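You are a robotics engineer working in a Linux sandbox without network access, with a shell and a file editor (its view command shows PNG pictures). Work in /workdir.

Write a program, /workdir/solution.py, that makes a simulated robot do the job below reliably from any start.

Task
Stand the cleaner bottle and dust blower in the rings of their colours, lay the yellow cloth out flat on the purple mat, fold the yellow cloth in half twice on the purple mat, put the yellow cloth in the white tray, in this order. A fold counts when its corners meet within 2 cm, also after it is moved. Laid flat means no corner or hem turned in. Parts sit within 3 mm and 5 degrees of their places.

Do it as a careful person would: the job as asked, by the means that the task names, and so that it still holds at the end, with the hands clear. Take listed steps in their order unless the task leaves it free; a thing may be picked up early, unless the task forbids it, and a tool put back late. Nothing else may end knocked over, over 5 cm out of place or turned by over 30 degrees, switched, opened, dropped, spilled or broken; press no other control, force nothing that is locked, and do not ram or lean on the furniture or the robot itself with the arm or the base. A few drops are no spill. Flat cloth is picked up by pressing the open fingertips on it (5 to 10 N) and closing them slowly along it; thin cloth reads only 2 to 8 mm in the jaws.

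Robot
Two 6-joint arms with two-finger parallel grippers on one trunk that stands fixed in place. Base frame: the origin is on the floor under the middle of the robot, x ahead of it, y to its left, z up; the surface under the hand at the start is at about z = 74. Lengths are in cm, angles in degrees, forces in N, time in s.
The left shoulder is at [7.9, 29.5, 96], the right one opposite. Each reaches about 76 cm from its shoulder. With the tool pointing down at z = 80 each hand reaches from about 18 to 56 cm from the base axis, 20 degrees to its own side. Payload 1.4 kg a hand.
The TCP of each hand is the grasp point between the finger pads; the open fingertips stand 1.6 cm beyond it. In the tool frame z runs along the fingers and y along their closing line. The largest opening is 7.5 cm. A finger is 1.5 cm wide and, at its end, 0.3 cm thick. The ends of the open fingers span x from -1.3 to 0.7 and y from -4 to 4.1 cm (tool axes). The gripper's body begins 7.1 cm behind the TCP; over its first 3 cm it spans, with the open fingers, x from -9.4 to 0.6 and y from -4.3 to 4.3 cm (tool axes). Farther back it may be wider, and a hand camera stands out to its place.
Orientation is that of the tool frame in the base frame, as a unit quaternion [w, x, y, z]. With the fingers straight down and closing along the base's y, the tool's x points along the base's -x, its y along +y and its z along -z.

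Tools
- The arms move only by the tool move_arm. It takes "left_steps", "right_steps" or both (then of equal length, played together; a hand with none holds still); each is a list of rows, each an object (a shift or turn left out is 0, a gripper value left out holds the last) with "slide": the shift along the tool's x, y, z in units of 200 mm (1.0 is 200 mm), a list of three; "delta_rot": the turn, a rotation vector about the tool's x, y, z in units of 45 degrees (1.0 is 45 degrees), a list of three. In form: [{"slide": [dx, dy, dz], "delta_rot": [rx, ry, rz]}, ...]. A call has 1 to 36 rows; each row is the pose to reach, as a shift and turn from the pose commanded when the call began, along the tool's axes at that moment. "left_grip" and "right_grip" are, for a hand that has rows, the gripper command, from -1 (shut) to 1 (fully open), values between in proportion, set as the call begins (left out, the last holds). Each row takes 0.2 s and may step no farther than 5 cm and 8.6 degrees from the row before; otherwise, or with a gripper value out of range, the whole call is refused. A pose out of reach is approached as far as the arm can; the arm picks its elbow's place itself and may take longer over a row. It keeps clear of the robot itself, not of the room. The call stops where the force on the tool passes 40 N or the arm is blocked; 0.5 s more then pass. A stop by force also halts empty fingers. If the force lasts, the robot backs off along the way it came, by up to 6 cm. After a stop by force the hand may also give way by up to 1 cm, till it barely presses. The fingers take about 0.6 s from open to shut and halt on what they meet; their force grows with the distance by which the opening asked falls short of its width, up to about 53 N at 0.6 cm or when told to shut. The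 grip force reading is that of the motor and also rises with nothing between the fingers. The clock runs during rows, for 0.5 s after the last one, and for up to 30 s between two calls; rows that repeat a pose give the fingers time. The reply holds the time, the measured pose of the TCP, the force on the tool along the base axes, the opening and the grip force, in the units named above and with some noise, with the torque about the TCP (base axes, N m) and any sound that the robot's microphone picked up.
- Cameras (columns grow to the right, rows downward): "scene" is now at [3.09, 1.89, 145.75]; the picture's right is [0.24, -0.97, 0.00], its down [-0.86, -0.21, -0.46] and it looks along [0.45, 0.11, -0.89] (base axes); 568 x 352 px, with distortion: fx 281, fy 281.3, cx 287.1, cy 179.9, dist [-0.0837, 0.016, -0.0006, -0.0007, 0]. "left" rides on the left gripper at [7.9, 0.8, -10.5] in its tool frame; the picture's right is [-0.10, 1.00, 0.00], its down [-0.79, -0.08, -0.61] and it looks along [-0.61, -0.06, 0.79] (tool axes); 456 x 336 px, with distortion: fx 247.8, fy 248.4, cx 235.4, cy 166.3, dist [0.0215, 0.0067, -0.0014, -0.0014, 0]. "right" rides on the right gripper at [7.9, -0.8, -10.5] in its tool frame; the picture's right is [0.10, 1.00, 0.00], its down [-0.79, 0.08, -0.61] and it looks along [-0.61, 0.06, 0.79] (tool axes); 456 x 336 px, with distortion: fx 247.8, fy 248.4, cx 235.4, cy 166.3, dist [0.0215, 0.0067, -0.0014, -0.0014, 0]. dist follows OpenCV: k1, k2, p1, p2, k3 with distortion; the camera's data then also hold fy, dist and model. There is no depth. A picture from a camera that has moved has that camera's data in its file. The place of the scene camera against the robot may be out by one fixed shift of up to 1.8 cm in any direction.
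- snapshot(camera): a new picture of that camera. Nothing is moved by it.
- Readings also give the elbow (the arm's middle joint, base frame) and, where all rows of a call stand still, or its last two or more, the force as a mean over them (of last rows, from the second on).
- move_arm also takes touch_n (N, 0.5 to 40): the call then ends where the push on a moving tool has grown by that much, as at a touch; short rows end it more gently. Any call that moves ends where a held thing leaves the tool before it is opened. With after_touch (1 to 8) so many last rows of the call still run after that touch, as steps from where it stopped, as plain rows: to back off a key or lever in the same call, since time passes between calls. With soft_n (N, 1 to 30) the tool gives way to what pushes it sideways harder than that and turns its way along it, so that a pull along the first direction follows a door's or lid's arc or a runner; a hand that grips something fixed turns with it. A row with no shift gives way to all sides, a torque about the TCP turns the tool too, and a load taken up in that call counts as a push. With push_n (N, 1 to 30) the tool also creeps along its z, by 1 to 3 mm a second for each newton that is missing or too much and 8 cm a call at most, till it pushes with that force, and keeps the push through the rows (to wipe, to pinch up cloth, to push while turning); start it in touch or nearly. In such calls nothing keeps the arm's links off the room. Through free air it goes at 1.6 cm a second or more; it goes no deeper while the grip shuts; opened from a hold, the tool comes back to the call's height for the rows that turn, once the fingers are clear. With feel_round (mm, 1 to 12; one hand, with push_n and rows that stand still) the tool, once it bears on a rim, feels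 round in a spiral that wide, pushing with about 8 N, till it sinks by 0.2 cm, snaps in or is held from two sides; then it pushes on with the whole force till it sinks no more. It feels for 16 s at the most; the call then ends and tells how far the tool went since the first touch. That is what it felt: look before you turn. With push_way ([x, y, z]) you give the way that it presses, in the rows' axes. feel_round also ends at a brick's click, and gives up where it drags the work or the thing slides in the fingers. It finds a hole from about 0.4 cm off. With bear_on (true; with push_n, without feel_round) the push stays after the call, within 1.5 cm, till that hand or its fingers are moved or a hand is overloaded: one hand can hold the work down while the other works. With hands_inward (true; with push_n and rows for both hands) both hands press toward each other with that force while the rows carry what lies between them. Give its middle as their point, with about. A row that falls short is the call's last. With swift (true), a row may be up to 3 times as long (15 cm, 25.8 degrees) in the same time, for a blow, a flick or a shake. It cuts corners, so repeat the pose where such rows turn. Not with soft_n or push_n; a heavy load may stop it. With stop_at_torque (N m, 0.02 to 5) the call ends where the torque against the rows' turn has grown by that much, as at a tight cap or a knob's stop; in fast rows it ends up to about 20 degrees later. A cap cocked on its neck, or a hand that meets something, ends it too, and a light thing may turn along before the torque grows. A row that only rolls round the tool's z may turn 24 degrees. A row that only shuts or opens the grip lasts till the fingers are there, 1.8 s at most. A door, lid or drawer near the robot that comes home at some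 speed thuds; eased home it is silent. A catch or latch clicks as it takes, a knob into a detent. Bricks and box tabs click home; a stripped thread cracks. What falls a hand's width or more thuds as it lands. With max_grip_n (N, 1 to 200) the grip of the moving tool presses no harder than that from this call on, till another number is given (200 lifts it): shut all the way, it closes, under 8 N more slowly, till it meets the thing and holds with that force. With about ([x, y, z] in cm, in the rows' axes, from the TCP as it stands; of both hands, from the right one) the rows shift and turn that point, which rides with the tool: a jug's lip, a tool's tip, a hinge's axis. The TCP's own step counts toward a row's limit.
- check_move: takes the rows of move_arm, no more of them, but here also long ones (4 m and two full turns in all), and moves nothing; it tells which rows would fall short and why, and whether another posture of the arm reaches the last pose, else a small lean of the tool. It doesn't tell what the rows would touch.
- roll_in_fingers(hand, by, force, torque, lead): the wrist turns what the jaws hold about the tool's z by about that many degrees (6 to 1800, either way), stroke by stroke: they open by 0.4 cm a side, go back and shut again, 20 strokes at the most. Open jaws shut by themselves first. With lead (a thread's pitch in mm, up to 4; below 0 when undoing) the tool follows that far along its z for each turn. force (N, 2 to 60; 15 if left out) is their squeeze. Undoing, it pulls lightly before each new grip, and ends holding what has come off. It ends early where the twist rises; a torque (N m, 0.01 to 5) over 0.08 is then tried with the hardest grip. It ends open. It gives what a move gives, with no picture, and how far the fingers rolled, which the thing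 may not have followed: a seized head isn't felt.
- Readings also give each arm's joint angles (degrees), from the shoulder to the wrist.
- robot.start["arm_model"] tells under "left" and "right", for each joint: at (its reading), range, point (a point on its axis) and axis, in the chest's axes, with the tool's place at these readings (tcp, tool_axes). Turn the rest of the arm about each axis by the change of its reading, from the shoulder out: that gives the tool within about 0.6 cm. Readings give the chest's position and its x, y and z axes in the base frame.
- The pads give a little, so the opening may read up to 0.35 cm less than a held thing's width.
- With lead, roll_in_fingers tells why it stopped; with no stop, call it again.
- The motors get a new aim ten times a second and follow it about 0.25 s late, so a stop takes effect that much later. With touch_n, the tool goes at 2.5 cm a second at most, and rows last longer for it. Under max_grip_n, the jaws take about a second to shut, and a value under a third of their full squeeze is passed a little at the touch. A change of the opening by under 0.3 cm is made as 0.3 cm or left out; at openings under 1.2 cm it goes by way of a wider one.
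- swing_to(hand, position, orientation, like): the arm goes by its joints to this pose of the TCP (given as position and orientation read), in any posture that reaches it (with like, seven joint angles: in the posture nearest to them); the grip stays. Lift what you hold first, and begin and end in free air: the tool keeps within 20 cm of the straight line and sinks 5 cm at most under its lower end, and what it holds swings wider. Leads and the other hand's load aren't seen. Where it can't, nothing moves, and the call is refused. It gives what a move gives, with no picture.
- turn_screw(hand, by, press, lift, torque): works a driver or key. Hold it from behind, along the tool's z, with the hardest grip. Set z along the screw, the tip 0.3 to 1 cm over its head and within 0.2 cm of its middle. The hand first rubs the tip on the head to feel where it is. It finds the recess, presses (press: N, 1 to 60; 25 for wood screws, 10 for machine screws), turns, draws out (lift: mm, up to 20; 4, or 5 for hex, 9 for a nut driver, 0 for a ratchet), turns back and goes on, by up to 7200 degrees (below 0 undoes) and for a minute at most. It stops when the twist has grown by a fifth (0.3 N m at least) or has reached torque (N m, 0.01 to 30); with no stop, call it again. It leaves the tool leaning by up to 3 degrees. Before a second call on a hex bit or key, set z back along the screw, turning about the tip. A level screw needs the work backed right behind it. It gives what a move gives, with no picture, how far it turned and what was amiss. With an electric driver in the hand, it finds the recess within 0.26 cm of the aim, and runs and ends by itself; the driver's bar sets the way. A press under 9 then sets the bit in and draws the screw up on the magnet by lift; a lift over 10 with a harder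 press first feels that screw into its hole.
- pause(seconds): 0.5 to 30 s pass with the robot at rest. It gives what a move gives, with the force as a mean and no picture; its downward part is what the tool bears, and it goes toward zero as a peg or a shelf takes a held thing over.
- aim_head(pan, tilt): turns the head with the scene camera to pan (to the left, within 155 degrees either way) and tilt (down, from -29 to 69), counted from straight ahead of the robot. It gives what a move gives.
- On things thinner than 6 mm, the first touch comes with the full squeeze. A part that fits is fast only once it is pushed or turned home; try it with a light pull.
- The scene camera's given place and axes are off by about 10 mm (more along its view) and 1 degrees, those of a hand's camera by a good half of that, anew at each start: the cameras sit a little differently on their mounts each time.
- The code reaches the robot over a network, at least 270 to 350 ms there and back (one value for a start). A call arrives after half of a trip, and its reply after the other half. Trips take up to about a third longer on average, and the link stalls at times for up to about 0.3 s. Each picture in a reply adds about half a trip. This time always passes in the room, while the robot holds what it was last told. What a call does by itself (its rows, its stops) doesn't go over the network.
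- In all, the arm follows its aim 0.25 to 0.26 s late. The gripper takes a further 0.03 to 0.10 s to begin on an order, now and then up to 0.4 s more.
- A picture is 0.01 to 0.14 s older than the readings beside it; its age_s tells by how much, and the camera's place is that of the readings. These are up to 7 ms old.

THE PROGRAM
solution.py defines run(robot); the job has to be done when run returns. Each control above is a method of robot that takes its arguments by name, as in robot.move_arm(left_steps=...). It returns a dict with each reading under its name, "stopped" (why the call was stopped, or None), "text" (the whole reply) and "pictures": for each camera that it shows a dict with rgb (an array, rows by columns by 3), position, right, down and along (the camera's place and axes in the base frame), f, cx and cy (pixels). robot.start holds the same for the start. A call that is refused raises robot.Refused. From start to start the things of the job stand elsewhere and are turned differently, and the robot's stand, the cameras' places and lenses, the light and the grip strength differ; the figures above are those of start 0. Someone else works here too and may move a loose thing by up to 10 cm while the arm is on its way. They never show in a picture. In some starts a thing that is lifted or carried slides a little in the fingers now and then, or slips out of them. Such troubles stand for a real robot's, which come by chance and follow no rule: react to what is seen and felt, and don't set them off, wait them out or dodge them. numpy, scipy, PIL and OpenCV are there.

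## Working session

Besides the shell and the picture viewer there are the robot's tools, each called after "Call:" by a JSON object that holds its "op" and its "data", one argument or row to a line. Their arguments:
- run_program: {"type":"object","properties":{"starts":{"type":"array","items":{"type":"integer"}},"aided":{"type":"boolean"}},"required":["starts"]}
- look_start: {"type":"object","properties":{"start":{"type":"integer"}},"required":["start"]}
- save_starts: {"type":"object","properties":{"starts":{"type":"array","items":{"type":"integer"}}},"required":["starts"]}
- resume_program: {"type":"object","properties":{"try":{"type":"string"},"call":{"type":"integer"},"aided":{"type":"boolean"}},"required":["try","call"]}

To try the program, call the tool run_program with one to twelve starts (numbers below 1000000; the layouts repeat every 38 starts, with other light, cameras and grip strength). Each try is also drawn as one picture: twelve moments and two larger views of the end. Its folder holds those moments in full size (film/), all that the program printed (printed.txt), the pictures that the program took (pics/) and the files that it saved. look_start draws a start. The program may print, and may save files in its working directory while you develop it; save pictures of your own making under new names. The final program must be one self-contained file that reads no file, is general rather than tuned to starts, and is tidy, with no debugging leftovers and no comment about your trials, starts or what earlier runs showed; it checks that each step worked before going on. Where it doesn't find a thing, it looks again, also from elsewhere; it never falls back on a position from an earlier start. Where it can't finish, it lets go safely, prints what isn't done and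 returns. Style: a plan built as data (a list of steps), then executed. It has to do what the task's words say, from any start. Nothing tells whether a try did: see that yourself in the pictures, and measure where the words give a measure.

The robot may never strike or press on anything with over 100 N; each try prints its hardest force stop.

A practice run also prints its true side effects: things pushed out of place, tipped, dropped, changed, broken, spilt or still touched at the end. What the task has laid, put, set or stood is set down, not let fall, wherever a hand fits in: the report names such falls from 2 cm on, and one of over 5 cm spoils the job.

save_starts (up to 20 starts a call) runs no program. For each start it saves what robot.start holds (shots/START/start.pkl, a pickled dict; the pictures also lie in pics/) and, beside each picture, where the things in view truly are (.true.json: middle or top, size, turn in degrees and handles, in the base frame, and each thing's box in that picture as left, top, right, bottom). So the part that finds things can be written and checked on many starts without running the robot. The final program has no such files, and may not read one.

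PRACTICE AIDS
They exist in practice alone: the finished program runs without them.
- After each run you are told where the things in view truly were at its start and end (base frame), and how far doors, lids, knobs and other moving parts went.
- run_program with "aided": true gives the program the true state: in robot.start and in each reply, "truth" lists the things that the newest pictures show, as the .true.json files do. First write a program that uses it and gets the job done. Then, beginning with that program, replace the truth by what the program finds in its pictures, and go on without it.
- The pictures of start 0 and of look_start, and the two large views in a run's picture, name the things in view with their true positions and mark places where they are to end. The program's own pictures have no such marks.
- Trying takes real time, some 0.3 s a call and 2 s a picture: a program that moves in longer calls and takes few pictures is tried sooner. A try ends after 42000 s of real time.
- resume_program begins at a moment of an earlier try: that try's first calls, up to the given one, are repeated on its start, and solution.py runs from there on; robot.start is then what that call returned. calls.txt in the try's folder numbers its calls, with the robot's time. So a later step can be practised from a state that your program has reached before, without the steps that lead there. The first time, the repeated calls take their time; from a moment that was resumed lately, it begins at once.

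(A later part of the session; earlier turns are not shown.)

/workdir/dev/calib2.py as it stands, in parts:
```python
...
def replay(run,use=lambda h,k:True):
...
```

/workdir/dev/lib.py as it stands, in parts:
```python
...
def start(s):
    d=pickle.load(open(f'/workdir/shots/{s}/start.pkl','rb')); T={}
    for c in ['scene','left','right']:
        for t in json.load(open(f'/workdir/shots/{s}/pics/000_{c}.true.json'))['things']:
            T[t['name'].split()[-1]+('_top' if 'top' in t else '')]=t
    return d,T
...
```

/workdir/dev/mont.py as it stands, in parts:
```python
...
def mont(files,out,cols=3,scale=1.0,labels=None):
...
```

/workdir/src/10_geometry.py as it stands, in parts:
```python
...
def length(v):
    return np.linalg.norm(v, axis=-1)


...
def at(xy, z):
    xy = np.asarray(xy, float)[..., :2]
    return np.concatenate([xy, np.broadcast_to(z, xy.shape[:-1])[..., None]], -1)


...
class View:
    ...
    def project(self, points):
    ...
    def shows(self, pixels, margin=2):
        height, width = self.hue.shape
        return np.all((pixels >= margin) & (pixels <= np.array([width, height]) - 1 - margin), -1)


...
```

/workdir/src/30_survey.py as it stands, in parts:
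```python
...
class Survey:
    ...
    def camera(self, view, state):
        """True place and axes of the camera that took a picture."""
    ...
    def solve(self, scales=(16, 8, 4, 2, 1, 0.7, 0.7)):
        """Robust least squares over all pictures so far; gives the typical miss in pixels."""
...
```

```bash
cd /workdir && cat src/20_rig.py src/30_survey.py
```

```text
# ---------------------------------------------------------------- the robot

class Arm:
    """One arm: its linkage, its calibration and the pose that it was last told."""

    def __init__(self, hand, start):
        self.hand = hand
        self.linkage = Linkage(start["arm_model"][hand], np.array(start["chest position"], float))
        self.offsets = np.zeros(6)
        self.take(start)
        self.told = self.read
        self.adrift = False

    def take(self, reply):
        w, x, y, z = reply[self.hand + "_orientation"]
        self.read = np.array(reply[self.hand + "_position"], float), Rotation.from_quat([x, y, z, w]).as_matrix()
        self.joints = self.linkage.inverse(*self.read)
        self.gap = reply[self.hand + "_finger_gap"]
        self.force = np.array(reply.get(self.hand + "_mean force", reply[self.hand + "_ft_force"]), float)

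    @property
    def pose(self):
        """Where the tool truly is."""
        return self.linkage.forward(self.joints + self.offsets)

    @property
    def goal(self):
        """Where the tool would truly be if it had followed its last command exactly."""
        return self.linkage.forward(self.linkage.inverse(*self.told) + self.offsets)

    def command_for(self, pose):
        q = self.linkage.inverse(*pose)
        if q[2] <= self.linkage.crook:
            return pose
        return self.linkage.forward(q - self.offsets)

    def slack(self, pose):
        return self.linkage.slack(self.linkage.inverse(*pose) - self.offsets)

    def bearing_to(self, point):
        return bearing(np.asarray(point)[:2] - self.linkage.base)


def between(a, b, share):
    return a[0] + (b[0] - a[0]) * share, a[1] @ turn(turn_of(a[1].T @ b[1]) * share)


class Rig:
    """The robot, moved by true poses in the base frame."""

    def __init__(self, robot):
        self.robot = robot
        self.arms = {hand: Arm(hand, robot.start) for hand in HANDS}

    def call(self, name, **arguments):
        reply = getattr(self.robot, name)(**arguments)
        if "left_position" in reply:
            for arm in self.arms.values():
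                arm.take(reply)
        return reply

    def rows(self, ways, step):
        """Cuts each hand's way points into rows, the same number for both hands."""
        rows = {hand: [] for hand in ways}
        here = {hand: self.arms[hand].goal for hand in ways}
        for leg in zip(*ways.values()):
            count = max(max(length(b[0] - a[0]) / step, length(turn_of(a[1].T @ b[1])) / 7.5)
                        for a, b in zip(here.values(), leg))
            count = max(1, math.ceil(count))
            for hand, pose in zip(ways, leg):
                rows[hand] += [between(here[hand], pose, (i + 1) / count) for i in range(count)]
                here[hand] = pose
        return rows

    def move(self, ways, step=3.5, hold=0, opening=None, **options):
        """Moves the hands through their way points, step cm a row; says whether they got through."""
        ways = {hand: way if isinstance(way, list) else [way] for hand, way in ways.items()}
        rows = {hand: [self.arms[hand].command_for(pose) for pose in poses + poses[-1:] * hold]
                for hand, poses in self.rows(ways, step).items()}
        for first in range(0, len(next(iter(rows.values()))), 36):
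            arguments = dict(options)
            for hand, poses in rows.items():
                position, axes = self.arms[hand].told
                arguments[hand + "_steps"] = [{"slide": ((p - position) @ axes / 20).tolist(),
                                               "delta_rot": (turn_of(axes.T @ a) / 45).tolist()}
                                              for p, a in poses[first:first + 36]]
                if opening is not None:
                    arguments[hand + "_grip"] = 2 * opening / JAWS - 1
            reply = self.call("move_arm", **arguments)
            for hand, poses in rows.items():
                arm = self.arms[hand]
                arm.told = poses[first:first + 36][-1]
                yielding = bool(reply["stopped"]) or "push_n" in options or "soft_n" in options
                if yielding or arm.adrift or length(arm.read[0] - arm.told[0]) > 2.5:
                    arm.told = arm.read
                arm.adrift = yielding
            if reply["stopped"]:
                return False
        return True


# ---------------------------------------------------------------- calibration against the mat

MAT = np.array([69.2, 49.2])                    # depth and width
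TIP_SEEN = np.array([0.3, 3.95, 1.6])           # the corner of an open finger that its camera sees as its end


def purple(view):
    return (view.hue > 236) & (view.hue < 296) & (view.saturation > 0.2) & (view.value > 0.1)


def outlines(mask, least=100):
    found = cv2.findContours(mask.astype(np.uint8), cv2.RETR_EXTERNAL, cv2.CHAIN_APPROX_NONE)[0]
    return sorted((c[:, 0].astype(float) for c in found if cv2.contourArea(c) >= least), key=len, reverse=True)


def outward(outline, span=3):
    """Unit normals of a closed outline."""
    normals = unit(left_of(np.roll(outline, -span, 0) - np.roll(outline, span, 0)))
    return -normals * np.sign(cv2.contourArea(outline.astype(np.float32), True))


def steepest(image, pixels, normals, reach):
    """Where the image rises most along each normal, and by how much a pixel."""
    steps = np.arange(-reach - 0.5, reach + 0.51, 0.25)
    values = sample(image, pixels[:, None] + steps[:, None] * normals[:, None])
    rise = values[:, 4:] - values[:, :-4]
    peak = rise.max(1)
    near = np.abs(np.arange(rise.shape[1]) - rise.argmax(1)[:, None]) < 8
    weight = np.clip(rise - 0.7 * peak[:, None], 0, None) * near
    return pixels + normals * (weight @ steps[2:-2] / (weight.sum(1) + 1e-9))[:, None], peak


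def mat_border(view):
    """Pixels where the purple meets its pale border."""
    mask = cv2.morphologyEx(purple(view).astype(np.uint8), cv2.MORPH_OPEN, np.ones((3, 3)))
    green = view.smooth[..., 1]
    found = [np.zeros((0, 2))]
    for outline in outlines(mask, 300):
        pixels, normals = outline[::4], outward(outline)[::4]
        edge, rise = steepest(green, pixels, normals, 3)
        inside = sample(green, edge - 3 * normals)
        keep = view.shows(edge, 5) & (rise > 0.1 * inside) & (sample(green, edge + 1.5 * normals) > 1.35 * inside)
        found.append(edge[keep])
    return np.vstack(found)


def finger_ends(views):
    """The ends of both open fingers, which stay dark while the room behind them changes."""
    light = np.mean([view.value for view in views], 0)
    floor = np.percentile(light[230:], 30)
    mask = cv2.morphologyEx((light < (floor + np.median(light[60:200])) / 2).astype(np.uint8), cv2.MORPH_OPEN, np.ones((3, 3)))
    count, labels, stats, _ = cv2.connectedComponentsWithStats(mask[:235])
    fingers = sorted((k for k in range(1, count) if stats[k, 1] + stats[k, 3] == 235), key=lambda k: -stats[k, 4])[:2]
    ends = []
    for k in sorted(fingers, key=lambda k: stats[k, 0]):
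        v = stats[k, 1]
        u = int(np.flatnonzero(labels[v] == k).mean())
        if not (90 < v < 200 and 100 < u < 370):
            return None
        patch = cv2.resize(light[v - 8:v + 16, u - 12:u + 12], None, fx=4, fy=4, interpolation=cv2.INTER_CUBIC)
        shape = outlines(patch < (np.median(patch[:16]) + np.percentile(patch[-24:], 10)) / 2)
        if not shape:
            return None
        ends.append((shape[0][shape[0][:, 1] <= shape[0][:, 1].min() + 5].mean(0) + 0.5) / 4 - 0.5 + [u - 12, v - 8])
    return np.array(ends) if len(ends) == 2 else None


class Survey:
    """Finds the joints' offsets, the cameras' mounts and the mat's place from pictures of its border."""

    PARTS = {"left": slice(0, 12), "right": slice(12, 24), "scene": slice(24, 33), "mat": slice(33, 37)}
    ARM_SPREAD = [1.0, 1.0, 1.5, 2.0, 2.0, 2.0, 0.6, 0.6, 0.8, 0.7, 0.7, 0.7]
    SPREAD = np.array(ARM_SPREAD * 2 + [0.8, 0.8, 1.2, 1.0, 1.0, 1.0, 1.0, 1.0, 1.0] + [30, 30, 30, 0.3])

    def __init__(self, rig):
        self.rig = rig
        self.state = np.zeros(37)
        self.prior = np.zeros(37)
        self.state[36] = self.prior[36] = 74.0
        self.borders = []
        self.fingers = {}
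        self.mounts = {}

    @property
    def table(self):
        return self.state[36]

    @property
    def mat_middle(self):
        return self.state[33:35]

    @property
    def mat_yaw(self):
        return self.state[35]

    def to_mat(self, xy):
        return (np.asarray(xy)[..., :2] - self.mat_middle) @ turn([0, 0, self.mat_yaw])[:2, :2]

    def from_mat(self, xy):
        return np.asarray(xy, float) @ turn([0, 0, self.mat_yaw])[:2, :2].T + self.mat_middle

    def camera(self, view, state):
        """True place and axes of the camera that took a picture."""
        part = state[self.PARTS[view.name]]
        position, axes = view.given
        if view.name == "scene":
            return position + axes @ part[:3] + part[6:], axes @ turn(part[3:6])
        true = self.rig.arms[view.name].linkage.forward(view.joints + part[:6])
        change = true[1] @ view.tool[1].T
        return true[0] + change @ (position + axes @ part[6:9] - view.tool[0]), change @ axes @ turn(part[9:])

    def view(self, name, picture):
        view = View(picture)
        view.name = name
        if name in HANDS:
            arm = self.rig.arms[name]
            view.joints, view.tool, view.gap = arm.joints, arm.read, arm.gap
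            self.mounts.setdefault(name, ((view.given[0] - arm.read[0]) @ arm.read[1], arm.read[1].T @ view.given[1]))
        view.position, view.axes = self.camera(view, self.state)
        return view

    def look(self, name):
        return self.view(name, self.rig.call("snapshot", camera=name)["pictures"][name])

    def add(self, view):
        """Takes a picture into the calibration."""
        pixels = mat_border(view)
        if len(pixels) > 20:
            self.borders.append((view, view.local_rays(pixels)))

    def add_fingers(self, views):
        """Takes the fingertips of one hand into the calibration, from several of its pictures."""
        ends = finger_ends(views)
        if ends is not None:
            self.fingers[views[0].name] = views[0].local_rays(ends)

    def tips_seen(self, hand, state):
        """Both open fingertips in the axes of their camera."""
        part = state[self.PARTS[hand]]
        position, axes = self.mounts[hand]
        return (TIP_SEEN * [[1, -1, 1], [1, 1, 1]] - position - axes @ part[6:9]) @ axes @ turn(part[9:])

    def border_misses(self, view, rays, state):
        """By how many pixels each ray misses each of the mat's four edges, and where it meets the table."""
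        position, axes = self.camera(view, state)
        frame = turn([0, 0, state[35]])
        origin = (position - state[[33, 34, 36]]) @ frame
        rays = rays @ axes.T @ frame
        normals = unit(np.array([[origin[2], 0, side * MAT[0] / 2 - origin[0]] for side in (1, -1)] +
                                [[0, origin[2], side * MAT[1] / 2 - origin[1]] for side in (1, -1)]))
        return rays @ normals.T * view.focal, origin[:2] - rays[:, :2] * origin[2] / np.minimum(rays[:, 2:], -1e-3)

    def find_mat(self, view):
        """First guess of the mat's place: the rectangle that runs through most of the border."""
        points = view.on_plane(mat_border(view), self.table)[:, :2]
        inside = view.on_plane(np.argwhere(purple(view))[::25, ::-1], self.table)[:, :2]
        if len(points) < 40 or len(inside) < 100:
            return False
        middle = np.median(inside, 0)
        shifts = np.arange(-25, 25, 0.5)
        best = (0,)
        for yaw in bearing(middle) + np.arange(-44, 45):
            frame = turn([0, 0, yaw])[:2, :2]
            local = (points - middle) @ frame
            votes = [np.exp(-((np.abs(local[:, k] - shifts[:, None]) - MAT[k] / 2) / 1.5) ** 2).sum(1) -
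                     len(points) * (np.abs(((inside - middle) @ frame)[:, k] - shifts[:, None]) > MAT[k] / 2 + 3).mean(1)
                     for k in (0, 1)]
            best = max(best, (votes[0].max() + votes[1].max(), yaw, *(middle + frame @ shifts[[v.argmax() for v in votes]])))
        self.state[33:36] = self.prior[33:36] = best[2], best[3], best[1]
        return best[0] > 30

    def solve(self, scales=(16, 8, 4, 2, 1, 0.7, 0.7)):
        """Robust least squares over all pictures so far; gives the typical miss in pixels."""
        for scale in scales:
            normal = np.diag(self.SPREAD ** -2.0)
            slope = normal @ (self.state - self.prior)
            seen = []
            for name, misses, sigma in self.terms(scale):
                columns = np.r_[self.PARTS[name], self.PARTS["mat"]]
                miss = misses(self.state)
                change = np.array([misses(self.state + 1e-3 * np.eye(37)[k]) - miss for k in columns]) * 1e3
                weight = 1 / sigma ** 2 / (1 + (miss / scale) ** 2) ** 2 if sigma > 1 else np.full(len(miss), sigma ** -2)
                normal[np.ix_(columns, columns)] += change * weight @ change.T
                slope[columns] += change @ (weight * miss)
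                seen.append(miss)
            self.state = self.state - np.linalg.solve(normal, slope)
        for hand in HANDS:
            self.rig.arms[hand].offsets = self.state[self.PARTS[hand]][:6]
        return np.median(np.abs(np.concatenate(seen)))

    def terms(self, scale):
        for view, rays in self.borders:
            misses, spots = self.border_misses(view, rays, self.state)
            beyond = np.abs(spots) > MAT / 2 + scale
            edge = (np.abs(misses) + 1e3 * beyond[:, [1, 1, 0, 0]]).argmin(1)
            pick = np.arange(len(rays)), edge
            yield view.name, lambda s, v=view, r=rays, p=pick: self.border_misses(v, r, s)[0][p], 4.0
        for hand, rays in self.fingers.items():
            yield hand, lambda s, h=hand, r=rays: 250 * (unit(self.tips_seen(h, s)) - r).ravel(), 0.8
```

```bash
cd /workdir && cat dev/lib.py dev/hooks.py dev/e4.py dev/calib2.py dev/mont.py
```

```text
import sys,json,glob,os,pickle
sys.path.insert(0,'/workdir/dev')
for f in sorted(glob.glob('/workdir/src/*.py')): exec(compile(open(f).read(),f,'exec'))
from mont import mont
from PIL import Image
np.set_printoptions(suppress=True,linewidth=200,precision=2)
def start(s):
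    d=pickle.load(open(f'/workdir/shots/{s}/start.pkl','rb')); T={}
    for c in ['scene','left','right']:
        for t in json.load(open(f'/workdir/shots/{s}/pics/000_{c}.true.json'))['things']:
            T[t['name'].split()[-1]+('_top' if 'top' in t else '')]=t
    return d,T
def loadpic(f):
    p=json.load(open(f[:-4]+'.json')); p['rgb']=np.array(Image.open(f).convert('RGB')); return p
def loadrun(d): return pickle.load(open(f'/workdir/runs/{d}/log.pkl','rb'))


import pickle, time
LOG = []
_call = Rig.call
def _logged(self, name, **kw):
    t0 = time.time()
    r = _call(self, name, **kw)
    LOG.append((name, {k: (v if not k.endswith('_steps') else len(v)) for k, v in kw.items()}, {k: v for k, v in r.items() if k != 'text'}, time.time() - t0))
    if r.get('stopped'): print('   STOPPED', len(LOG), r['stopped'][:150])
    return r
Rig.call = _logged
def truth(robot, key, top=False):
    for r in [l[2] for l in LOG[::-1]] + [robot.start]:
        for t in r.get('truth', []):
            if key in t['name'] and ('top' in t) == top: return t
def dump(robot, extra=None):
    pickle.dump(dict(start=robot.start, log=LOG, extra=extra), open('log.pkl', 'wb'))
def run(robot):
    import os
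    print(os.getcwd(), os.path.exists('/workdir/dev'), os.cpu_count())
    rig = Rig(robot); rng = np.random.default_rng(1)
    try:
        mat = np.array(truth(robot, 'mat', True)['top']); things = [np.array(truth(robot, k)['centre']) for k in ('bottle', 'blower')]
        park = {'left': (np.array([22, 38, 100.]), facing(10, 0)), 'right': (np.array([22, -33, 100.]), facing(0, 0))}
        rig.move({h: [(at(rig.arms[h].pose[0], 99), rig.arms[h].pose[1]), park[h]] for h in HANDS})
        rig.call('aim_head', pan=bearing(mat), tilt=60)
        for h in HANDS: rig.call('snapshot', camera=h)
        rig.call('snapshot', camera='scene')
        for h in HANDS:
            a = rig.arms[h]; n = 0
            while n < 16:
                low = n >= 10
                p = np.array([rng.uniform(28, 60), mat[1] + rng.uniform(-24, 24), rng.uniform(80, 84) if low else rng.uniform(95, 108)])
                R = facing(a.bearing_to(p) * .5 + rng.uniform(-50, 50), rng.uniform(-10, 30), 0)
                if a.slack((p, R)) < 6: continue
                if low:
                    if min(length(t[:2] - (p + R @ o)[:2]) for t in things for o in ([0, 0, 0], [8, 0, -10], [-5, 0, -7])) < 11 or a.slack((at(p, 96), R)) < 3: continue
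                    rig.move({h: [(at(p, 96), R), (p, R)]}, hold=1)
                else:
                    rig.move({h: (p, R)}, hold=1)
                rig.call('snapshot', camera=h)
                if low:
                    if n % 2:
                        rig.move({h: (at(p, 78), R)}, opening=0)
                        rig.call('snapshot', camera=h)
                        rig.move({h: (at(p, 73), R)}, step=.4, touch_n=5)
                        rig.call('snapshot', camera='scene')
                    rig.move({h: (at(p, 96), R)}, opening=JAWS)
                n += 1
            rig.move({h: park[h]})
    finally:
        dump(robot)
exec(open('dev/lib.py').read())
import time
class Fake:
    def __init__(s,st): s.start=st
def replay(run,use=lambda h,k:True):
    D=loadrun(run); rig=Rig(Fake(D['start'])); sv=Survey(rig); views=[]; touches=[]; cnt={'left':0,'right':0,'scene':0}
    for n,kw,r,dt in D['log']:
        if 'left_position' in r:
            for a in rig.arms.values(): a.take(r)
            if r['stopped']: h='left' if 'left_steps' in kw else 'right'; touches.append((h,rig.arms[h].joints,rig.arms[h].force))
        if n=='snapshot':
            c=kw['camera']; v=sv.view(c,r['pictures'][c]); v.k=cnt[c]; cnt[c]+=1; views.append(v)
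    sc=[v for v in views if v.name=='scene']; sv.find_mat(sc[0])
    for v in views:
        if use(v.name,v.k): sv.add(v)
    for h in HANDS: sv.add_fingers([v for v in views if v.name==h][:8])
    return D,rig,sv,views,touches
if __name__=='__main__':
  for s in (7,16,1,17,3,4,11,27):
    t0=time.time()
    D,rig,sv,views,touches=replay(f'008_start{s}',lambda h,k:k<(1 if h=='scene' else 11)); g=sv.state[33:36].copy()
    m=sv.solve(); T=start(s)[1]
    print('==',s,'miss %.2f'%m,'mat',g,sv.state[33:37],T['mat_top']['top'],'t %.1f'%(time.time()-t0),'scene',sv.state[24:33])
    for h in HANDS:
        a=rig.arms[h]
        per=[np.median(np.abs(sv.border_misses(v,v.local_rays(mat_border(v)),sv.state)[0]).min(1)) if len(mat_border(v))>20 else -1 for v in views if v.name==h]
        tz=[]
        for hh,q,F in touches:
            if hh==h: p,R=a.linkage.forward(q+a.offsets); tz.append((p+R@[0,0,1.6])[2]-sv.table)
        print(h,sv.state[sv.PARTS[h]],250*(unit(sv.tips_seen(h,sv.state))-sv.fingers[h])[:,:2].ravel() if h in sv.fingers else 'NOFINGER', 'touch',np.array(tz)); print('     ',np.array(per).round(1))
import sys
from PIL import Image, ImageDraw
def mont(files,out,cols=3,scale=1.0,labels=None):
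    ims=[Image.open(f).convert('RGB') if isinstance(f,str) else Image.fromarray(f) for f in files]
    if scale!=1: ims=[i.resize((int(i.width*scale),int(i.height*scale)),Image.LANCZOS) for i in ims]
    w=max(i.width for i in ims);h=max(i.height for i in ims)
    rows=(len(ims)+cols-1)//cols
    M=Image.new('RGB',(w*cols,h*rows))
    for k,i in enumerate(ims):
        M.paste(i,((k%cols)*w,(k//cols)*h))
        lab=labels[k] if labels else (files[k][-28:] if isinstance(files[k],str) else str(k))
        ImageDraw.Draw(M).text(((k%cols)*w+3,(k//cols)*h+3),lab,fill=(255,0,0))
    M.save(out)
if __name__=='__main__':
    mont(sys.argv[4:],sys.argv[1],int(sys.argv[2]),float(sys.argv[3]))
```

View /workdir/start0/pics/000_scene.png

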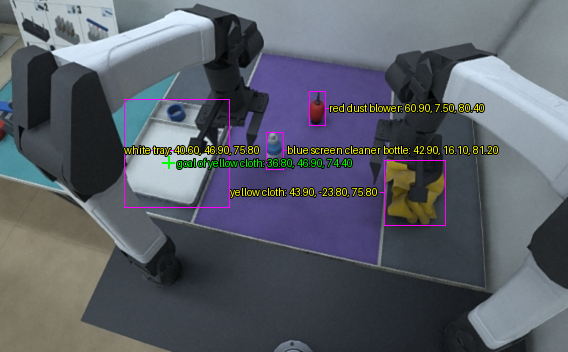

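```bash
cd /workdir && cat shots/0/pics/000_scene.true.json | head -c 3500; echo; cat dev/e2.py dev/e3.py; cat dev/calib.py; ls runs/006_start0 runs/005_start0 runs/006_start0/film
```

```text
{"time_s": 0.0, "things": [{"name": "blue screen cleaner bottle", "centre": [42.9, 16.1, 81.2], "size": [4.1, 4.1, 14.4], "yaw": -69.0, "tilt": 0, "foot_top_z": [74.0, 88.4], "box": [266, 132, 283, 169]}, {"name": "red dust blower", "centre": [60.9, 7.5, 80.4], "size": [4.9, 4.8, 12.8], "yaw": 2.0, "tilt": 0, "foot_top_z": [74.0, 86.8], "box": [309, 91, 325, 125]}, {"name": "yellow cloth", "centre": [43.9, -23.8, 75.8], "corners": [[55.1, -19.7, 74.4], [34.5, -16.9, 75.7], [33.5, -28.1, 74.9], [51.8, -31.2, 75.5]], "top_z": 79.9, "own_corners": [[37.6, -19.3, 74.1], [36.0, -30.8, 74.1], [51.3, -24.1, 74.1], [43.5, -15.6, 74.5]], "lies_open": 0.25, "box": [384, 160, 445, 225]}, {"name": "purple mat", "top": [54.6, 8.6, 74.0], "size": [49.2, 69.2], "yaw": -90.0}, {"name": "white tray", "top": [36.8, 46.9, 74.4], "size": [24.8, 24.4], "yaw": -90.0}, {"name": "white tray", "centre": [40.6, 46.9, 75.8], "size": [25.6, 33.0, 3.6], "yaw": -90.0, "tilt": 0, "foot_top_z": [74.0, 77.6], "box": [124, 99, 229, 207]}]}
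def cloth(b):
    for t in b.log[-1][2].get('truth', []):
        if 'cloth' in t['name']:
            print('   cloth', {k: v for k, v in t.items() if k not in ('name', 'box')}); return t
def run(robot):
    b = Bot(robot)
    try:
        b.go(left=([28, 42, 100], aim(0)), right=([44, -24, 86], aim(0, 15)))
        b.go(right=([44, -24, 76.8], aim(0, 15)), step=1.5); b.show('right')
        b.go(right=b.cmd['right'], hold=4, grip=-1); b.show('right', 'shut')
        b.snap('right'); cloth(b)
        b.go(right=[([44, -24, 92], aim(0, 25))], step=2); b.show('right', 'up')
        b.snap('scene'); cloth(b)
        b.go(right=[([44, -18, 106], aim(10, 50)), ([42, -10, 118], aim(20, 80))], step=2, hold=4); b.show('right', 'up')
        b.snap('scene'); cloth(b); b.snap('right')
        b.call('aim_head', pan=-10, tilt=45)
        b.snap('scene'); cloth(b)
        b.go(left=([30, 14, 98], aim(-55, 50))); b.show('left'); b.snap('left'); cloth(b)
        b.go(left=([28, 42, 100], aim(0)))
        b.call('aim_head', pan=0, tilt=62)
        b.go(right=[([50, -8, 110], aim(20, 60)), ([45, -8, 95], aim(20, 30)), ([30, -8, 80], aim(20, 10)), ([26, -8, 78], aim(20, 10))], step=2); b.show('right', 'laid')
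        b.snap('scene'); cloth(b)
        b.go(right=b.cmd['right'], hold=3, grip=1)
        b.go(right=[([26, -8, 90], aim(20, 10)), ([26, -35, 100], aim(0, 0))]); b.show('right', 'off')
        b.snap('scene'); cloth(b)
    finally:
        b.dump()
def truth(b, key, top=False):
    for n, kw, r in b.log[::-1] + [(0, 0, b.robot.start)]:
        for t in r.get('truth', []):
            if key in t['name'] and ('top' in t) == top: return t
def run(robot):
    b = Bot(robot)
    try:
        c = np.array(truth(b, 'tray')['centre']); ring = c + [12.2, 0, 0]; ring[2] = 0
        b.go(left=([30, 42, 100], aim(0)), right=([28, -36, 100], aim(0)))
        b.snap('scene')
        for dx, dy, z, yaw, lean, roll in [(-4, 0, 97, 10, 0, 0), (-2, 0, 90, 10, 0, 0), (0, 0, 85, 10, 0, 0), (0, 0, 82, 10, 0, 0), (0, 5, 85, 10, 0, 0), (0, -5, 85, 10, 0, 0),
                  (-4, 0, 85, 10, -12, 0), (0, 0, 85, 10, 15, 0), (0, 0, 92, 10, 15, 0), (0, 0, 85, 10, 30, 0), (-5, 0, 85, 10, 30, 0), (0, 0, 85, 40, 15, 0), (0, 0, 85, -25, 15, 0), (-1, 0, 85, -70, 0, 0), (0, 0, 85, 10, 0, 0)]:
            b.go(left=(ring + [dx, dy, z], aim(yaw, lean, roll)), step=4, hold=1); b.snap('left')
    finally:
        b.dump()
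exec(open('dev/lib.py').read())
from scipy.ndimage import map_coordinates
from scipy.sparse import lil_matrix
from scipy.optimize._numdiff import approx_derivative, group_columns
import copy
obs=[]
for s in (7,16,1,17):
    d,T=start(s); log=pickle.load(open(f'runs/007_start{s}/log.pkl','rb')); c=np.array(T['tray']['centre']); my=T['mat_top']['top'][1]
    for n,kw,r in log:
        if 'left_position' in r: last=r
        if n=='snapshot' and kw['camera']=='left':
            v=View(r['pictures']['left']); f=cv2.GaussianBlur(v.rgb.astype(np.float32),(0,0),.7); R,G,B=cv2.split(f)
            H,S,V=cv2.split(cv2.cvtColor(f/255,cv2.COLOR_RGB2HSV))
            o=dict(s=s,v=v,c=c,my=my,r=last,img=dict(red=R-(G+B)/2,blue=B-R,redw=G,bluew=R,mat=G,teal=R))
            # first guess: shift so that the ring blobs match
            e=[]
            for name,g,m in (('red',c+[12.2,-5.2,0],(H<20)|(H>340)),('blue',c+[12.2,5,1],(H>200)&(H<232))):
                m=(m&(S>.45)&(V>.12)).astype(np.uint8); nn,lab,st,ce=cv2.connectedComponentsWithStats(m); u=v.project(g)
                k=1+np.argmin([np.linalg.norm(ce[i]-u)+1e3*(st[i,4]<100) for i in range(1,nn)])
                if st[k,1]>1: e.append((g,st[k,:2]+st[k,2:4]/2))
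            if len(e)<2: continue
            from scipy.optimize import least_squares
            def pr(x,v=v): 
                w=copy.copy(v); w.p=v.p+x[:3]; w.R=Rot.from_rotvec(x[3:],degrees=True).as_matrix()@v.R; return w
            o['pr']=pr
            o['e0']=least_squares(lambda x:np.r_[np.concatenate([pr(x).project(g)-u for g,u in e]),x/[.5,.5,.5,2,2,2]],np.zeros(6)).x
            obs.append(o)
th=np.linspace(0,2*np.pi,40,endpoint=False); U=np.c_[np.cos(th),np.sin(th),0*th]
def model(g,o):
    L=[]
    for name,gg in (('red',g[:5]),('blue',g[5:10])):
        cc=np.r_[o['c'][:2]+gg[:2],74.4]; up=np.array([0,0,gg[4]])
        L+=[(name,cc+up+U*gg[2],U,-1,'o'),(name,cc+up+U*gg[3],U,1,'i'),(name+'w',cc+U*gg[3],U,-1,(cc,gg[4],gg[3]))]
    xs=np.linspace(o['c'][0]+24,o['c'][0]+44,20); N=np.tile([0,1.,0],(20,1))
    L+=[('mat',np.c_[xs,0*xs+o['my']+24.6,0*xs+74],N,1,'l'),('teal',np.c_[xs,0*xs+o['my']+g[10],0*xs+74],N,-1,'l')]
    return L
def match(g,e,o,reach):
    w=o['pr'](e); M=[]
    for name,P,N,pol,kind in model(g,o):
        u=w.project(P); t=w.project(P+.01*np.cross([0,0,1],N))-u; n=np.c_[t[:,1],-t[:,0]]; n/=np.linalg.norm(n,axis=1)[:,None]+1e-9
        n*=np.sign(np.sum(n*(w.project(P+.01*N)-u),1))[:,None]
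        k=np.arange(-reach-.5,reach+.51,.25); S=u[:,None]+k[None,:,None]*n[:,None]
        val=map_coordinates(o['img'][name],[S[...,1],S[...,0]],order=1,mode='nearest'); gr=pol*(val[:,4:]-val[:,:-4]); j=gr.argmax(1)
        gm=gr.max(1); wt=np.clip(gr-.7*gm[:,None],0,None)*(np.abs(np.arange(gr.shape[1])[None]-j[:,None])<8); off=(wt*k[2:-2]).sum(1)/(wt.sum(1)+1e-9)
        ok=(gm>4)&(u[:,0]>5)&(u[:,0]<450)&(u[:,1]>4)&(u[:,1]<330)
        if isinstance(kind,tuple):
            cc,h,ri=kind; top=P+(w.p-P)*(h/(w.p[2]-74.4)); ok&=np.linalg.norm(top[:,:2]-cc[:2],axis=1)<ri-.3
        if kind=='l': ok&=gm>12
        M.append((u+n*off[:,None],n,ok))
    o['M']=M
def res1(g,e,o):
    w=o['pr'](e)
    return np.concatenate([(np.sum((w.project(m[1])-u)*n,1)*ok)*(.5 if m[4]=='l' else 1) for m,(u,n,ok) in zip(model(g,o),o['M'])]+[e/np.array([1,1,1,4,4,4])*.5])
def res(x): return np.concatenate([res1(x[:11],x[11+6*i:17+6*i],o) for i,o in enumerate(obs)])
x=np.r_[12.2,-5.2,2.05,1.65,1.4,12.2,5.0,2.75,2.35,3.2,52.4,np.concatenate([o['e0'] for o in obs])]
n=6*40+40+6; S=lil_matrix((n*len(obs),len(x)),dtype=int)
for i in range(len(obs)): S[i*n:i*n+n,:11]=1; S[i*n:i*n+n,11+6*i:17+6*i]=1
S=S.tocsr(); grp=group_columns(S)
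for it,(sc,reach) in enumerate([(4,10),(3,8),(2,6),(2,6),(1,5),(1,4),(1,4),(.6,3),(.6,3),(.6,3),(.6,3),(.6,3)]):
    for i,o in enumerate(obs): match(x[:11],x[11+6*i:17+6*i],o,reach)
    for _ in range(2):
        r=res(x); J=approx_derivative(res,x,sparsity=(S,grp),abs_step=1e-4,method='2-point'); w=1/(1+(r/sc)**2)
        Hh=(J.T@J.multiply(w[:,None])).toarray(); D=1e-2*np.ones(len(x)); D[:11]=1e9 if it<3 else 1e-2
        x=x-np.linalg.solve(Hh+np.diag(D),J.T@(w*r))
r=res(x); print(x[:11].round(2),np.median(np.abs(r[r!=0])))
sd=np.sqrt(np.diag(np.linalg.inv(Hh)))*.6; print(sd[:11].round(2))
for i,o in enumerate(obs):
    e=x[11+6*i:17+6*i]; p,R=pose_of(o['r'],'left'); v=o['v']; Rr=Rot.from_rotvec(e[3:],degrees=True).as_matrix()
    tcp=v.p+e[:3]+Rr@(p-v.p); r=res1(x[:11],e,o)
    print(o['s'],p.round(0),np.round(o['r']['left_joint angles']).astype(int)[[0,1,3,4,5,6]],'rot',e[3:].round(1),'tcp',(tcp-p).round(2),'sd',sd[14+6*i:17+6*i].round(1), np.median(np.abs(r[r!=0])).round(2))
runs/005_start0:
calls.txt
film
film.png
log.pkl
pics
printed.txt
solution.py

runs/006_start0:
calls.txt
film
film.png
log.pkl
pics
printed.txt
solution.py

runs/006_start0/film:
00_0s.png
01_11s.png
02_14s.png
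03_20s.png
04_22s.png
05_29s.png
06_29s.png
07_37s.png
08_37s.png
09_43s.png
10_43s.png
11_44s.png
```

```bash
cd /workdir && cat runs/006_start0/printed.txt | cut -c1-400; ls runs/006_start0/pics
```

```text
           t=4.5 dt=2.8 right p=[ 43.95 -23.95  76.98] off=[-0.05  0.05  0.18] rot=[ 0.1  0.1 -0.5] F=[0.2, -0.2, 1.8] gap=7.5 gf=0.0 q=[9.1, 35.2, 0.0, 108.7, 21.4, 92.4, 9.1]
shut       t=11.2 dt=19.7 right p=[ 43.91 -23.98  76.88] off=[-0.09  0.02  0.08] rot=[ 0.   0.1 -0.1] F=[-0.1, -0.1, 1.0] gap=0.46 gf=8.2 q=[9.0, 35.3, 0.0, 108.8, 21.2, 92.4, 8.8]
   cloth {'centre': [43.8, -24.1, 75.6], 'corners': [[55.6, -20.1, 75.6], [34.3, -17.3, 75.2], [33.5, -28.0, 74.7], [52.8, -30.3, 76.0]], 'top_z': 79.4, 'own_corners': [[37.6, -19.3, 74.1], [36.0, -30.9, 74.1], [51.3, -24.1, 74.1], [42.2, -18.2, 74.6]], 'lies_open': 0.23}
up         t=14.2 dt=11.3 right p=[ 44.   -23.87  91.79] off=[ 0.    0.13 -0.21] rot=[0.4 0.4 0.2] F=[-0.8, -1.1, -2.1] gap=0.44 gf=6.2 q=[9.7, 13.4, 0.0, 104.7, 37.6, 93.7, 8.8]
   cloth {'centre': [44.2, -24.5, 84.4], 'corners': [[53.5, -31.3, 77.9], [53.0, -21.6, 82.4], [36.7, -19.0, 74.6], [33.2, -30.4, 82.8]], 'top_z': 93.3, 'own_corners': [[37.9, -19.7, 74.1], [39.1, -30.5, 74.1], [53.2, -25.7, 75.1], [43.9, -18.8, 84.6]], 'lies_open': 0.16}
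up         t=19.5 dt=20.6 right p=[ 41.9  -10.07 117.75] off=[-0.1  -0.07 -0.25] rot=[-0.   0.9  0.1] F=[1.1, 1.8, 2.0] gap=0.44 gf=6.5 q=[34.3, -17.7, 0.0, 108.8, 10.1, 103.9, 3.0]
   cloth {'centre': [45.3, -9.2, 109.5], 'corners': [[51.8, -5.8, 106.5], [45.5, -1.7, 115.1], [36.9, -13.3, 101.9], [48.7, -15.4, 103.1]], 'top_z': 120.1, 'own_corners': [[47.7, -5.4, 96.0], [47.5, -9.1, 94.8], [51.2, -8.0, 100.3], [42.9, -5.1, 111.1]], 'lies_open': 0.1}
   cloth {'centre': [45.3, -9.2, 109.5], 'corners': [[51.8, -5.8, 106.4], [45.5, -1.7, 115.1], [36.8, -13.5, 101.9], [48.7, -15.4, 103.1]], 'top_z': 120.1, 'own_corners': [[47.7, -5.4, 96.0], [47.4, -9.1, 94.8], [51.2, -8.0, 100.3], [42.9, -5.1, 111.1]], 'lies_open': 0.1}
           t=25.3 dt=13.3 left p=[30.   14.09 98.05] off=[0.   0.09 0.05] rot=[0.2 0.2 0.2] F=[1.1, -0.6, 1.5] gap=7.5 gf=0.1 q=[23.1, -28.1, 0.0, 136.2, 26.8, 66.4, -21.6]
   cloth {'centre': [45.3, -9.2, 109.5], 'corners': [[51.8, -5.8, 106.5], [45.5, -1.7, 115.1], [36.8, -13.5, 102.0], [48.7, -15.4, 103.2]], 'top_z': 120.2, 'own_corners': [[47.7, -5.4, 96.0], [47.4, -9.1, 94.8], [51.2, -8.0, 100.3], [42.9, -5.1, 111.1]], 'lies_open': 0.1}
laid       t=36.7 dt=29.1 right p=[26.22 -7.89 78.16] off=[0.22 0.11 0.16] rot=[ 0.3 -0.3  0.1] F=[2.1, 2.3, -0.5] gap=0.44 gf=6.8 q=[46.4, 22.4, 0.0, 126.3, 22.0, 94.5, 25.9]
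   cloth {'centre': [32.1, -10.1, 75.6], 'corners': [[47.3, -12.2, 74.7], [33.8, -1.7, 74.8], [23.2, -9.3, 76.7], [39.7, -18.7, 75.6]], 'top_z': 79.6, 'own_corners': [[40.4, -8.1, 74.1], [41.1, -15.5, 74.6], [47.3, -12.2, 74.7], [27.8, -4.5, 74.1]], 'lies_open': 0.21}
off        t=42.9 dt=4.9 right p=[ 26.13 -35.04 100.07] off=[ 0.13 -0.04  0.07] rot=[-0.2 -0.2 -0.2] F=[-1.0, -0.2, -0.1] gap=7.5 gf=0.1 q=[-11.5, -4.8, 0.0, 104.5, 80.1, 90.2, -11.4]
   cloth {'centre': [32.0, -10.1, 75.6], 'corners': [[47.4, -12.0, 74.7], [34.0, -1.4, 74.1], [23.2, -15.0, 76.3], [39.8, -18.8, 75.5]], 'top_z': 80.6, 'own_corners': [[40.4, -8.1, 74.1], [41.1, -15.5, 74.6], [47.4, -12.0, 74.7], [27.9, -4.6, 74.1]], 'lies_open': 0.22}
000_left.json
000_left.png
000_right.json
000_right.png
000_scene.json
000_scene.png
005_right.json
005_right.png
007_scene.json
007_scene.png
009_scene.json
009_scene.png
010_right.json
010_right.png
012_scene.json
012_scene.png
014_left.json
014_left.png
020_scene.json
020_scene.png
024_scene.json
024_scene.png
```

View /workdir/runs/006_start0/film.png

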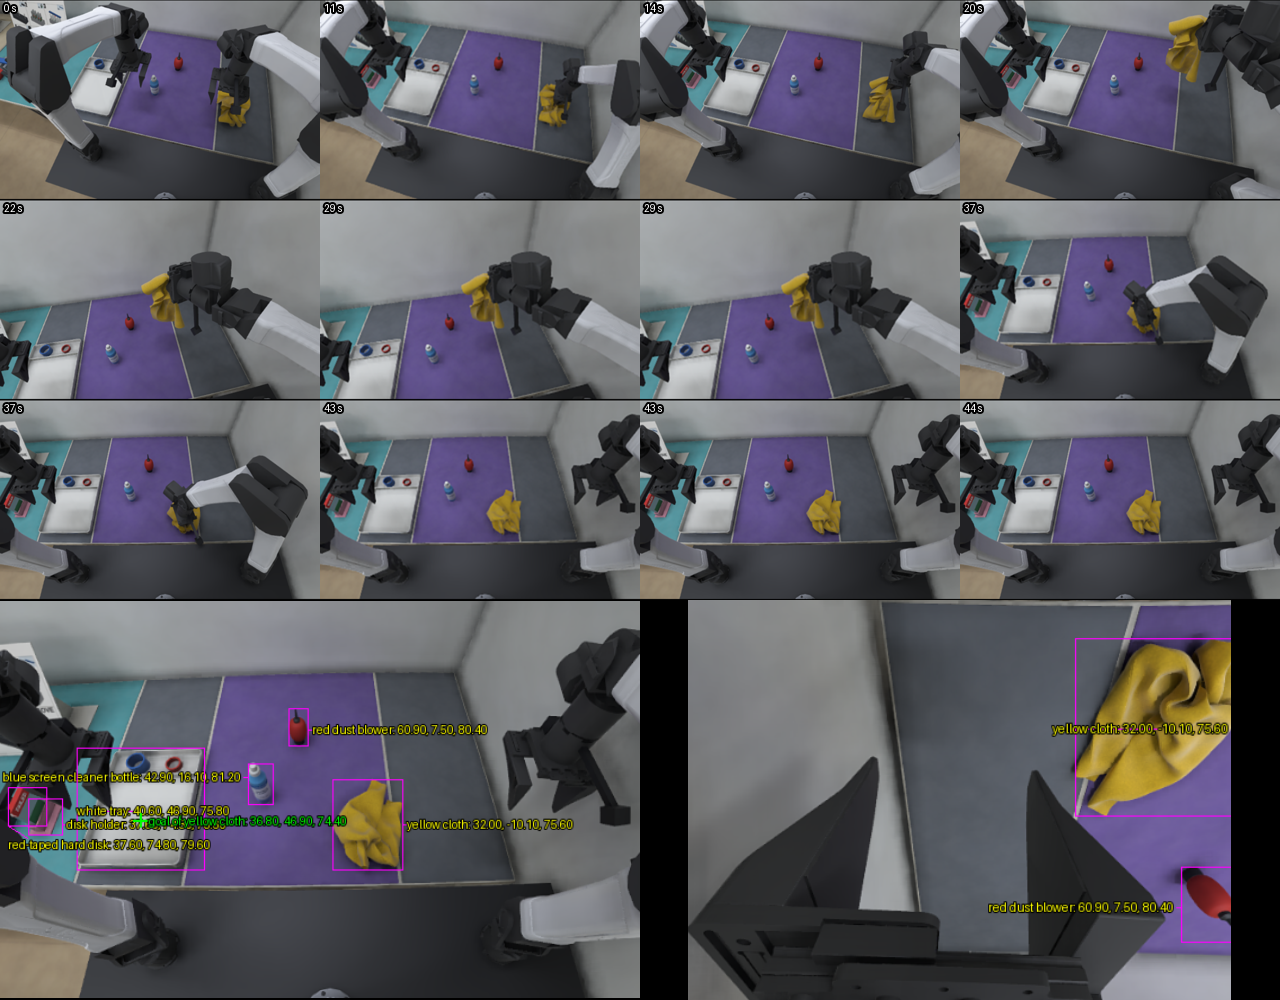

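```bash
cd /workdir && cat > dev/t.py <<'EOF'
exec(open('dev/calib2.py').read().split("if __name__")[0])
crops=[]
for s in (7,16,1,17,3,4,11,27):
    D,rig,sv,views,touches=replay(f'008_start{s}'); sv.solve(); T=start(s)[1]
    if s==7: print(rig.arms['left'].linkage.limits.T, rig.arms['right'].linkage.limits.T)
    for v in views:
        if v.name=='scene': continue
        v.position,v.axes=sv.camera(v,sv.state)
        for k in ('bottle','blower'):
            c=np.array(T[k]['centre']); u=v.project([at(c,74),at(c,88.5)]); d=length(c-v.position)
            if v.shows(u,15).all() and u[:,1].max()<230 and d<36:
                m=u.mean(0).astype(int); im=cv2.copyMakeBorder(v.rgb,90,90,90,90,0)[m[1]:m[1]+180,m[0]+30:m[0]+150][::-1,::-1]
                crops.append((d,k,im.copy()))
crops.sort(key=lambda c:c[0])
sel=[c for c in crops if c[1]=='bottle'][:5]+[c for c in crops if c[1]=='blower'][:5]
print([round(c[0]) for c in sel])
mont([c[2] for c in sel],'view/a.png',5,2.2)
EOF
python dev/t.py
```

```text
[[-148.  -88.    2.  -88.    2. -118.]
 [ 173.  118.  175.   88.  178.  118.]] [[-148.  -88.    2.  -88.    2. -118.]
 [ 173.  118.  175.   88.  178.  118.]]
[28, 29, 29, 30, 30, 27, 30, 32, 32, 34]
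```

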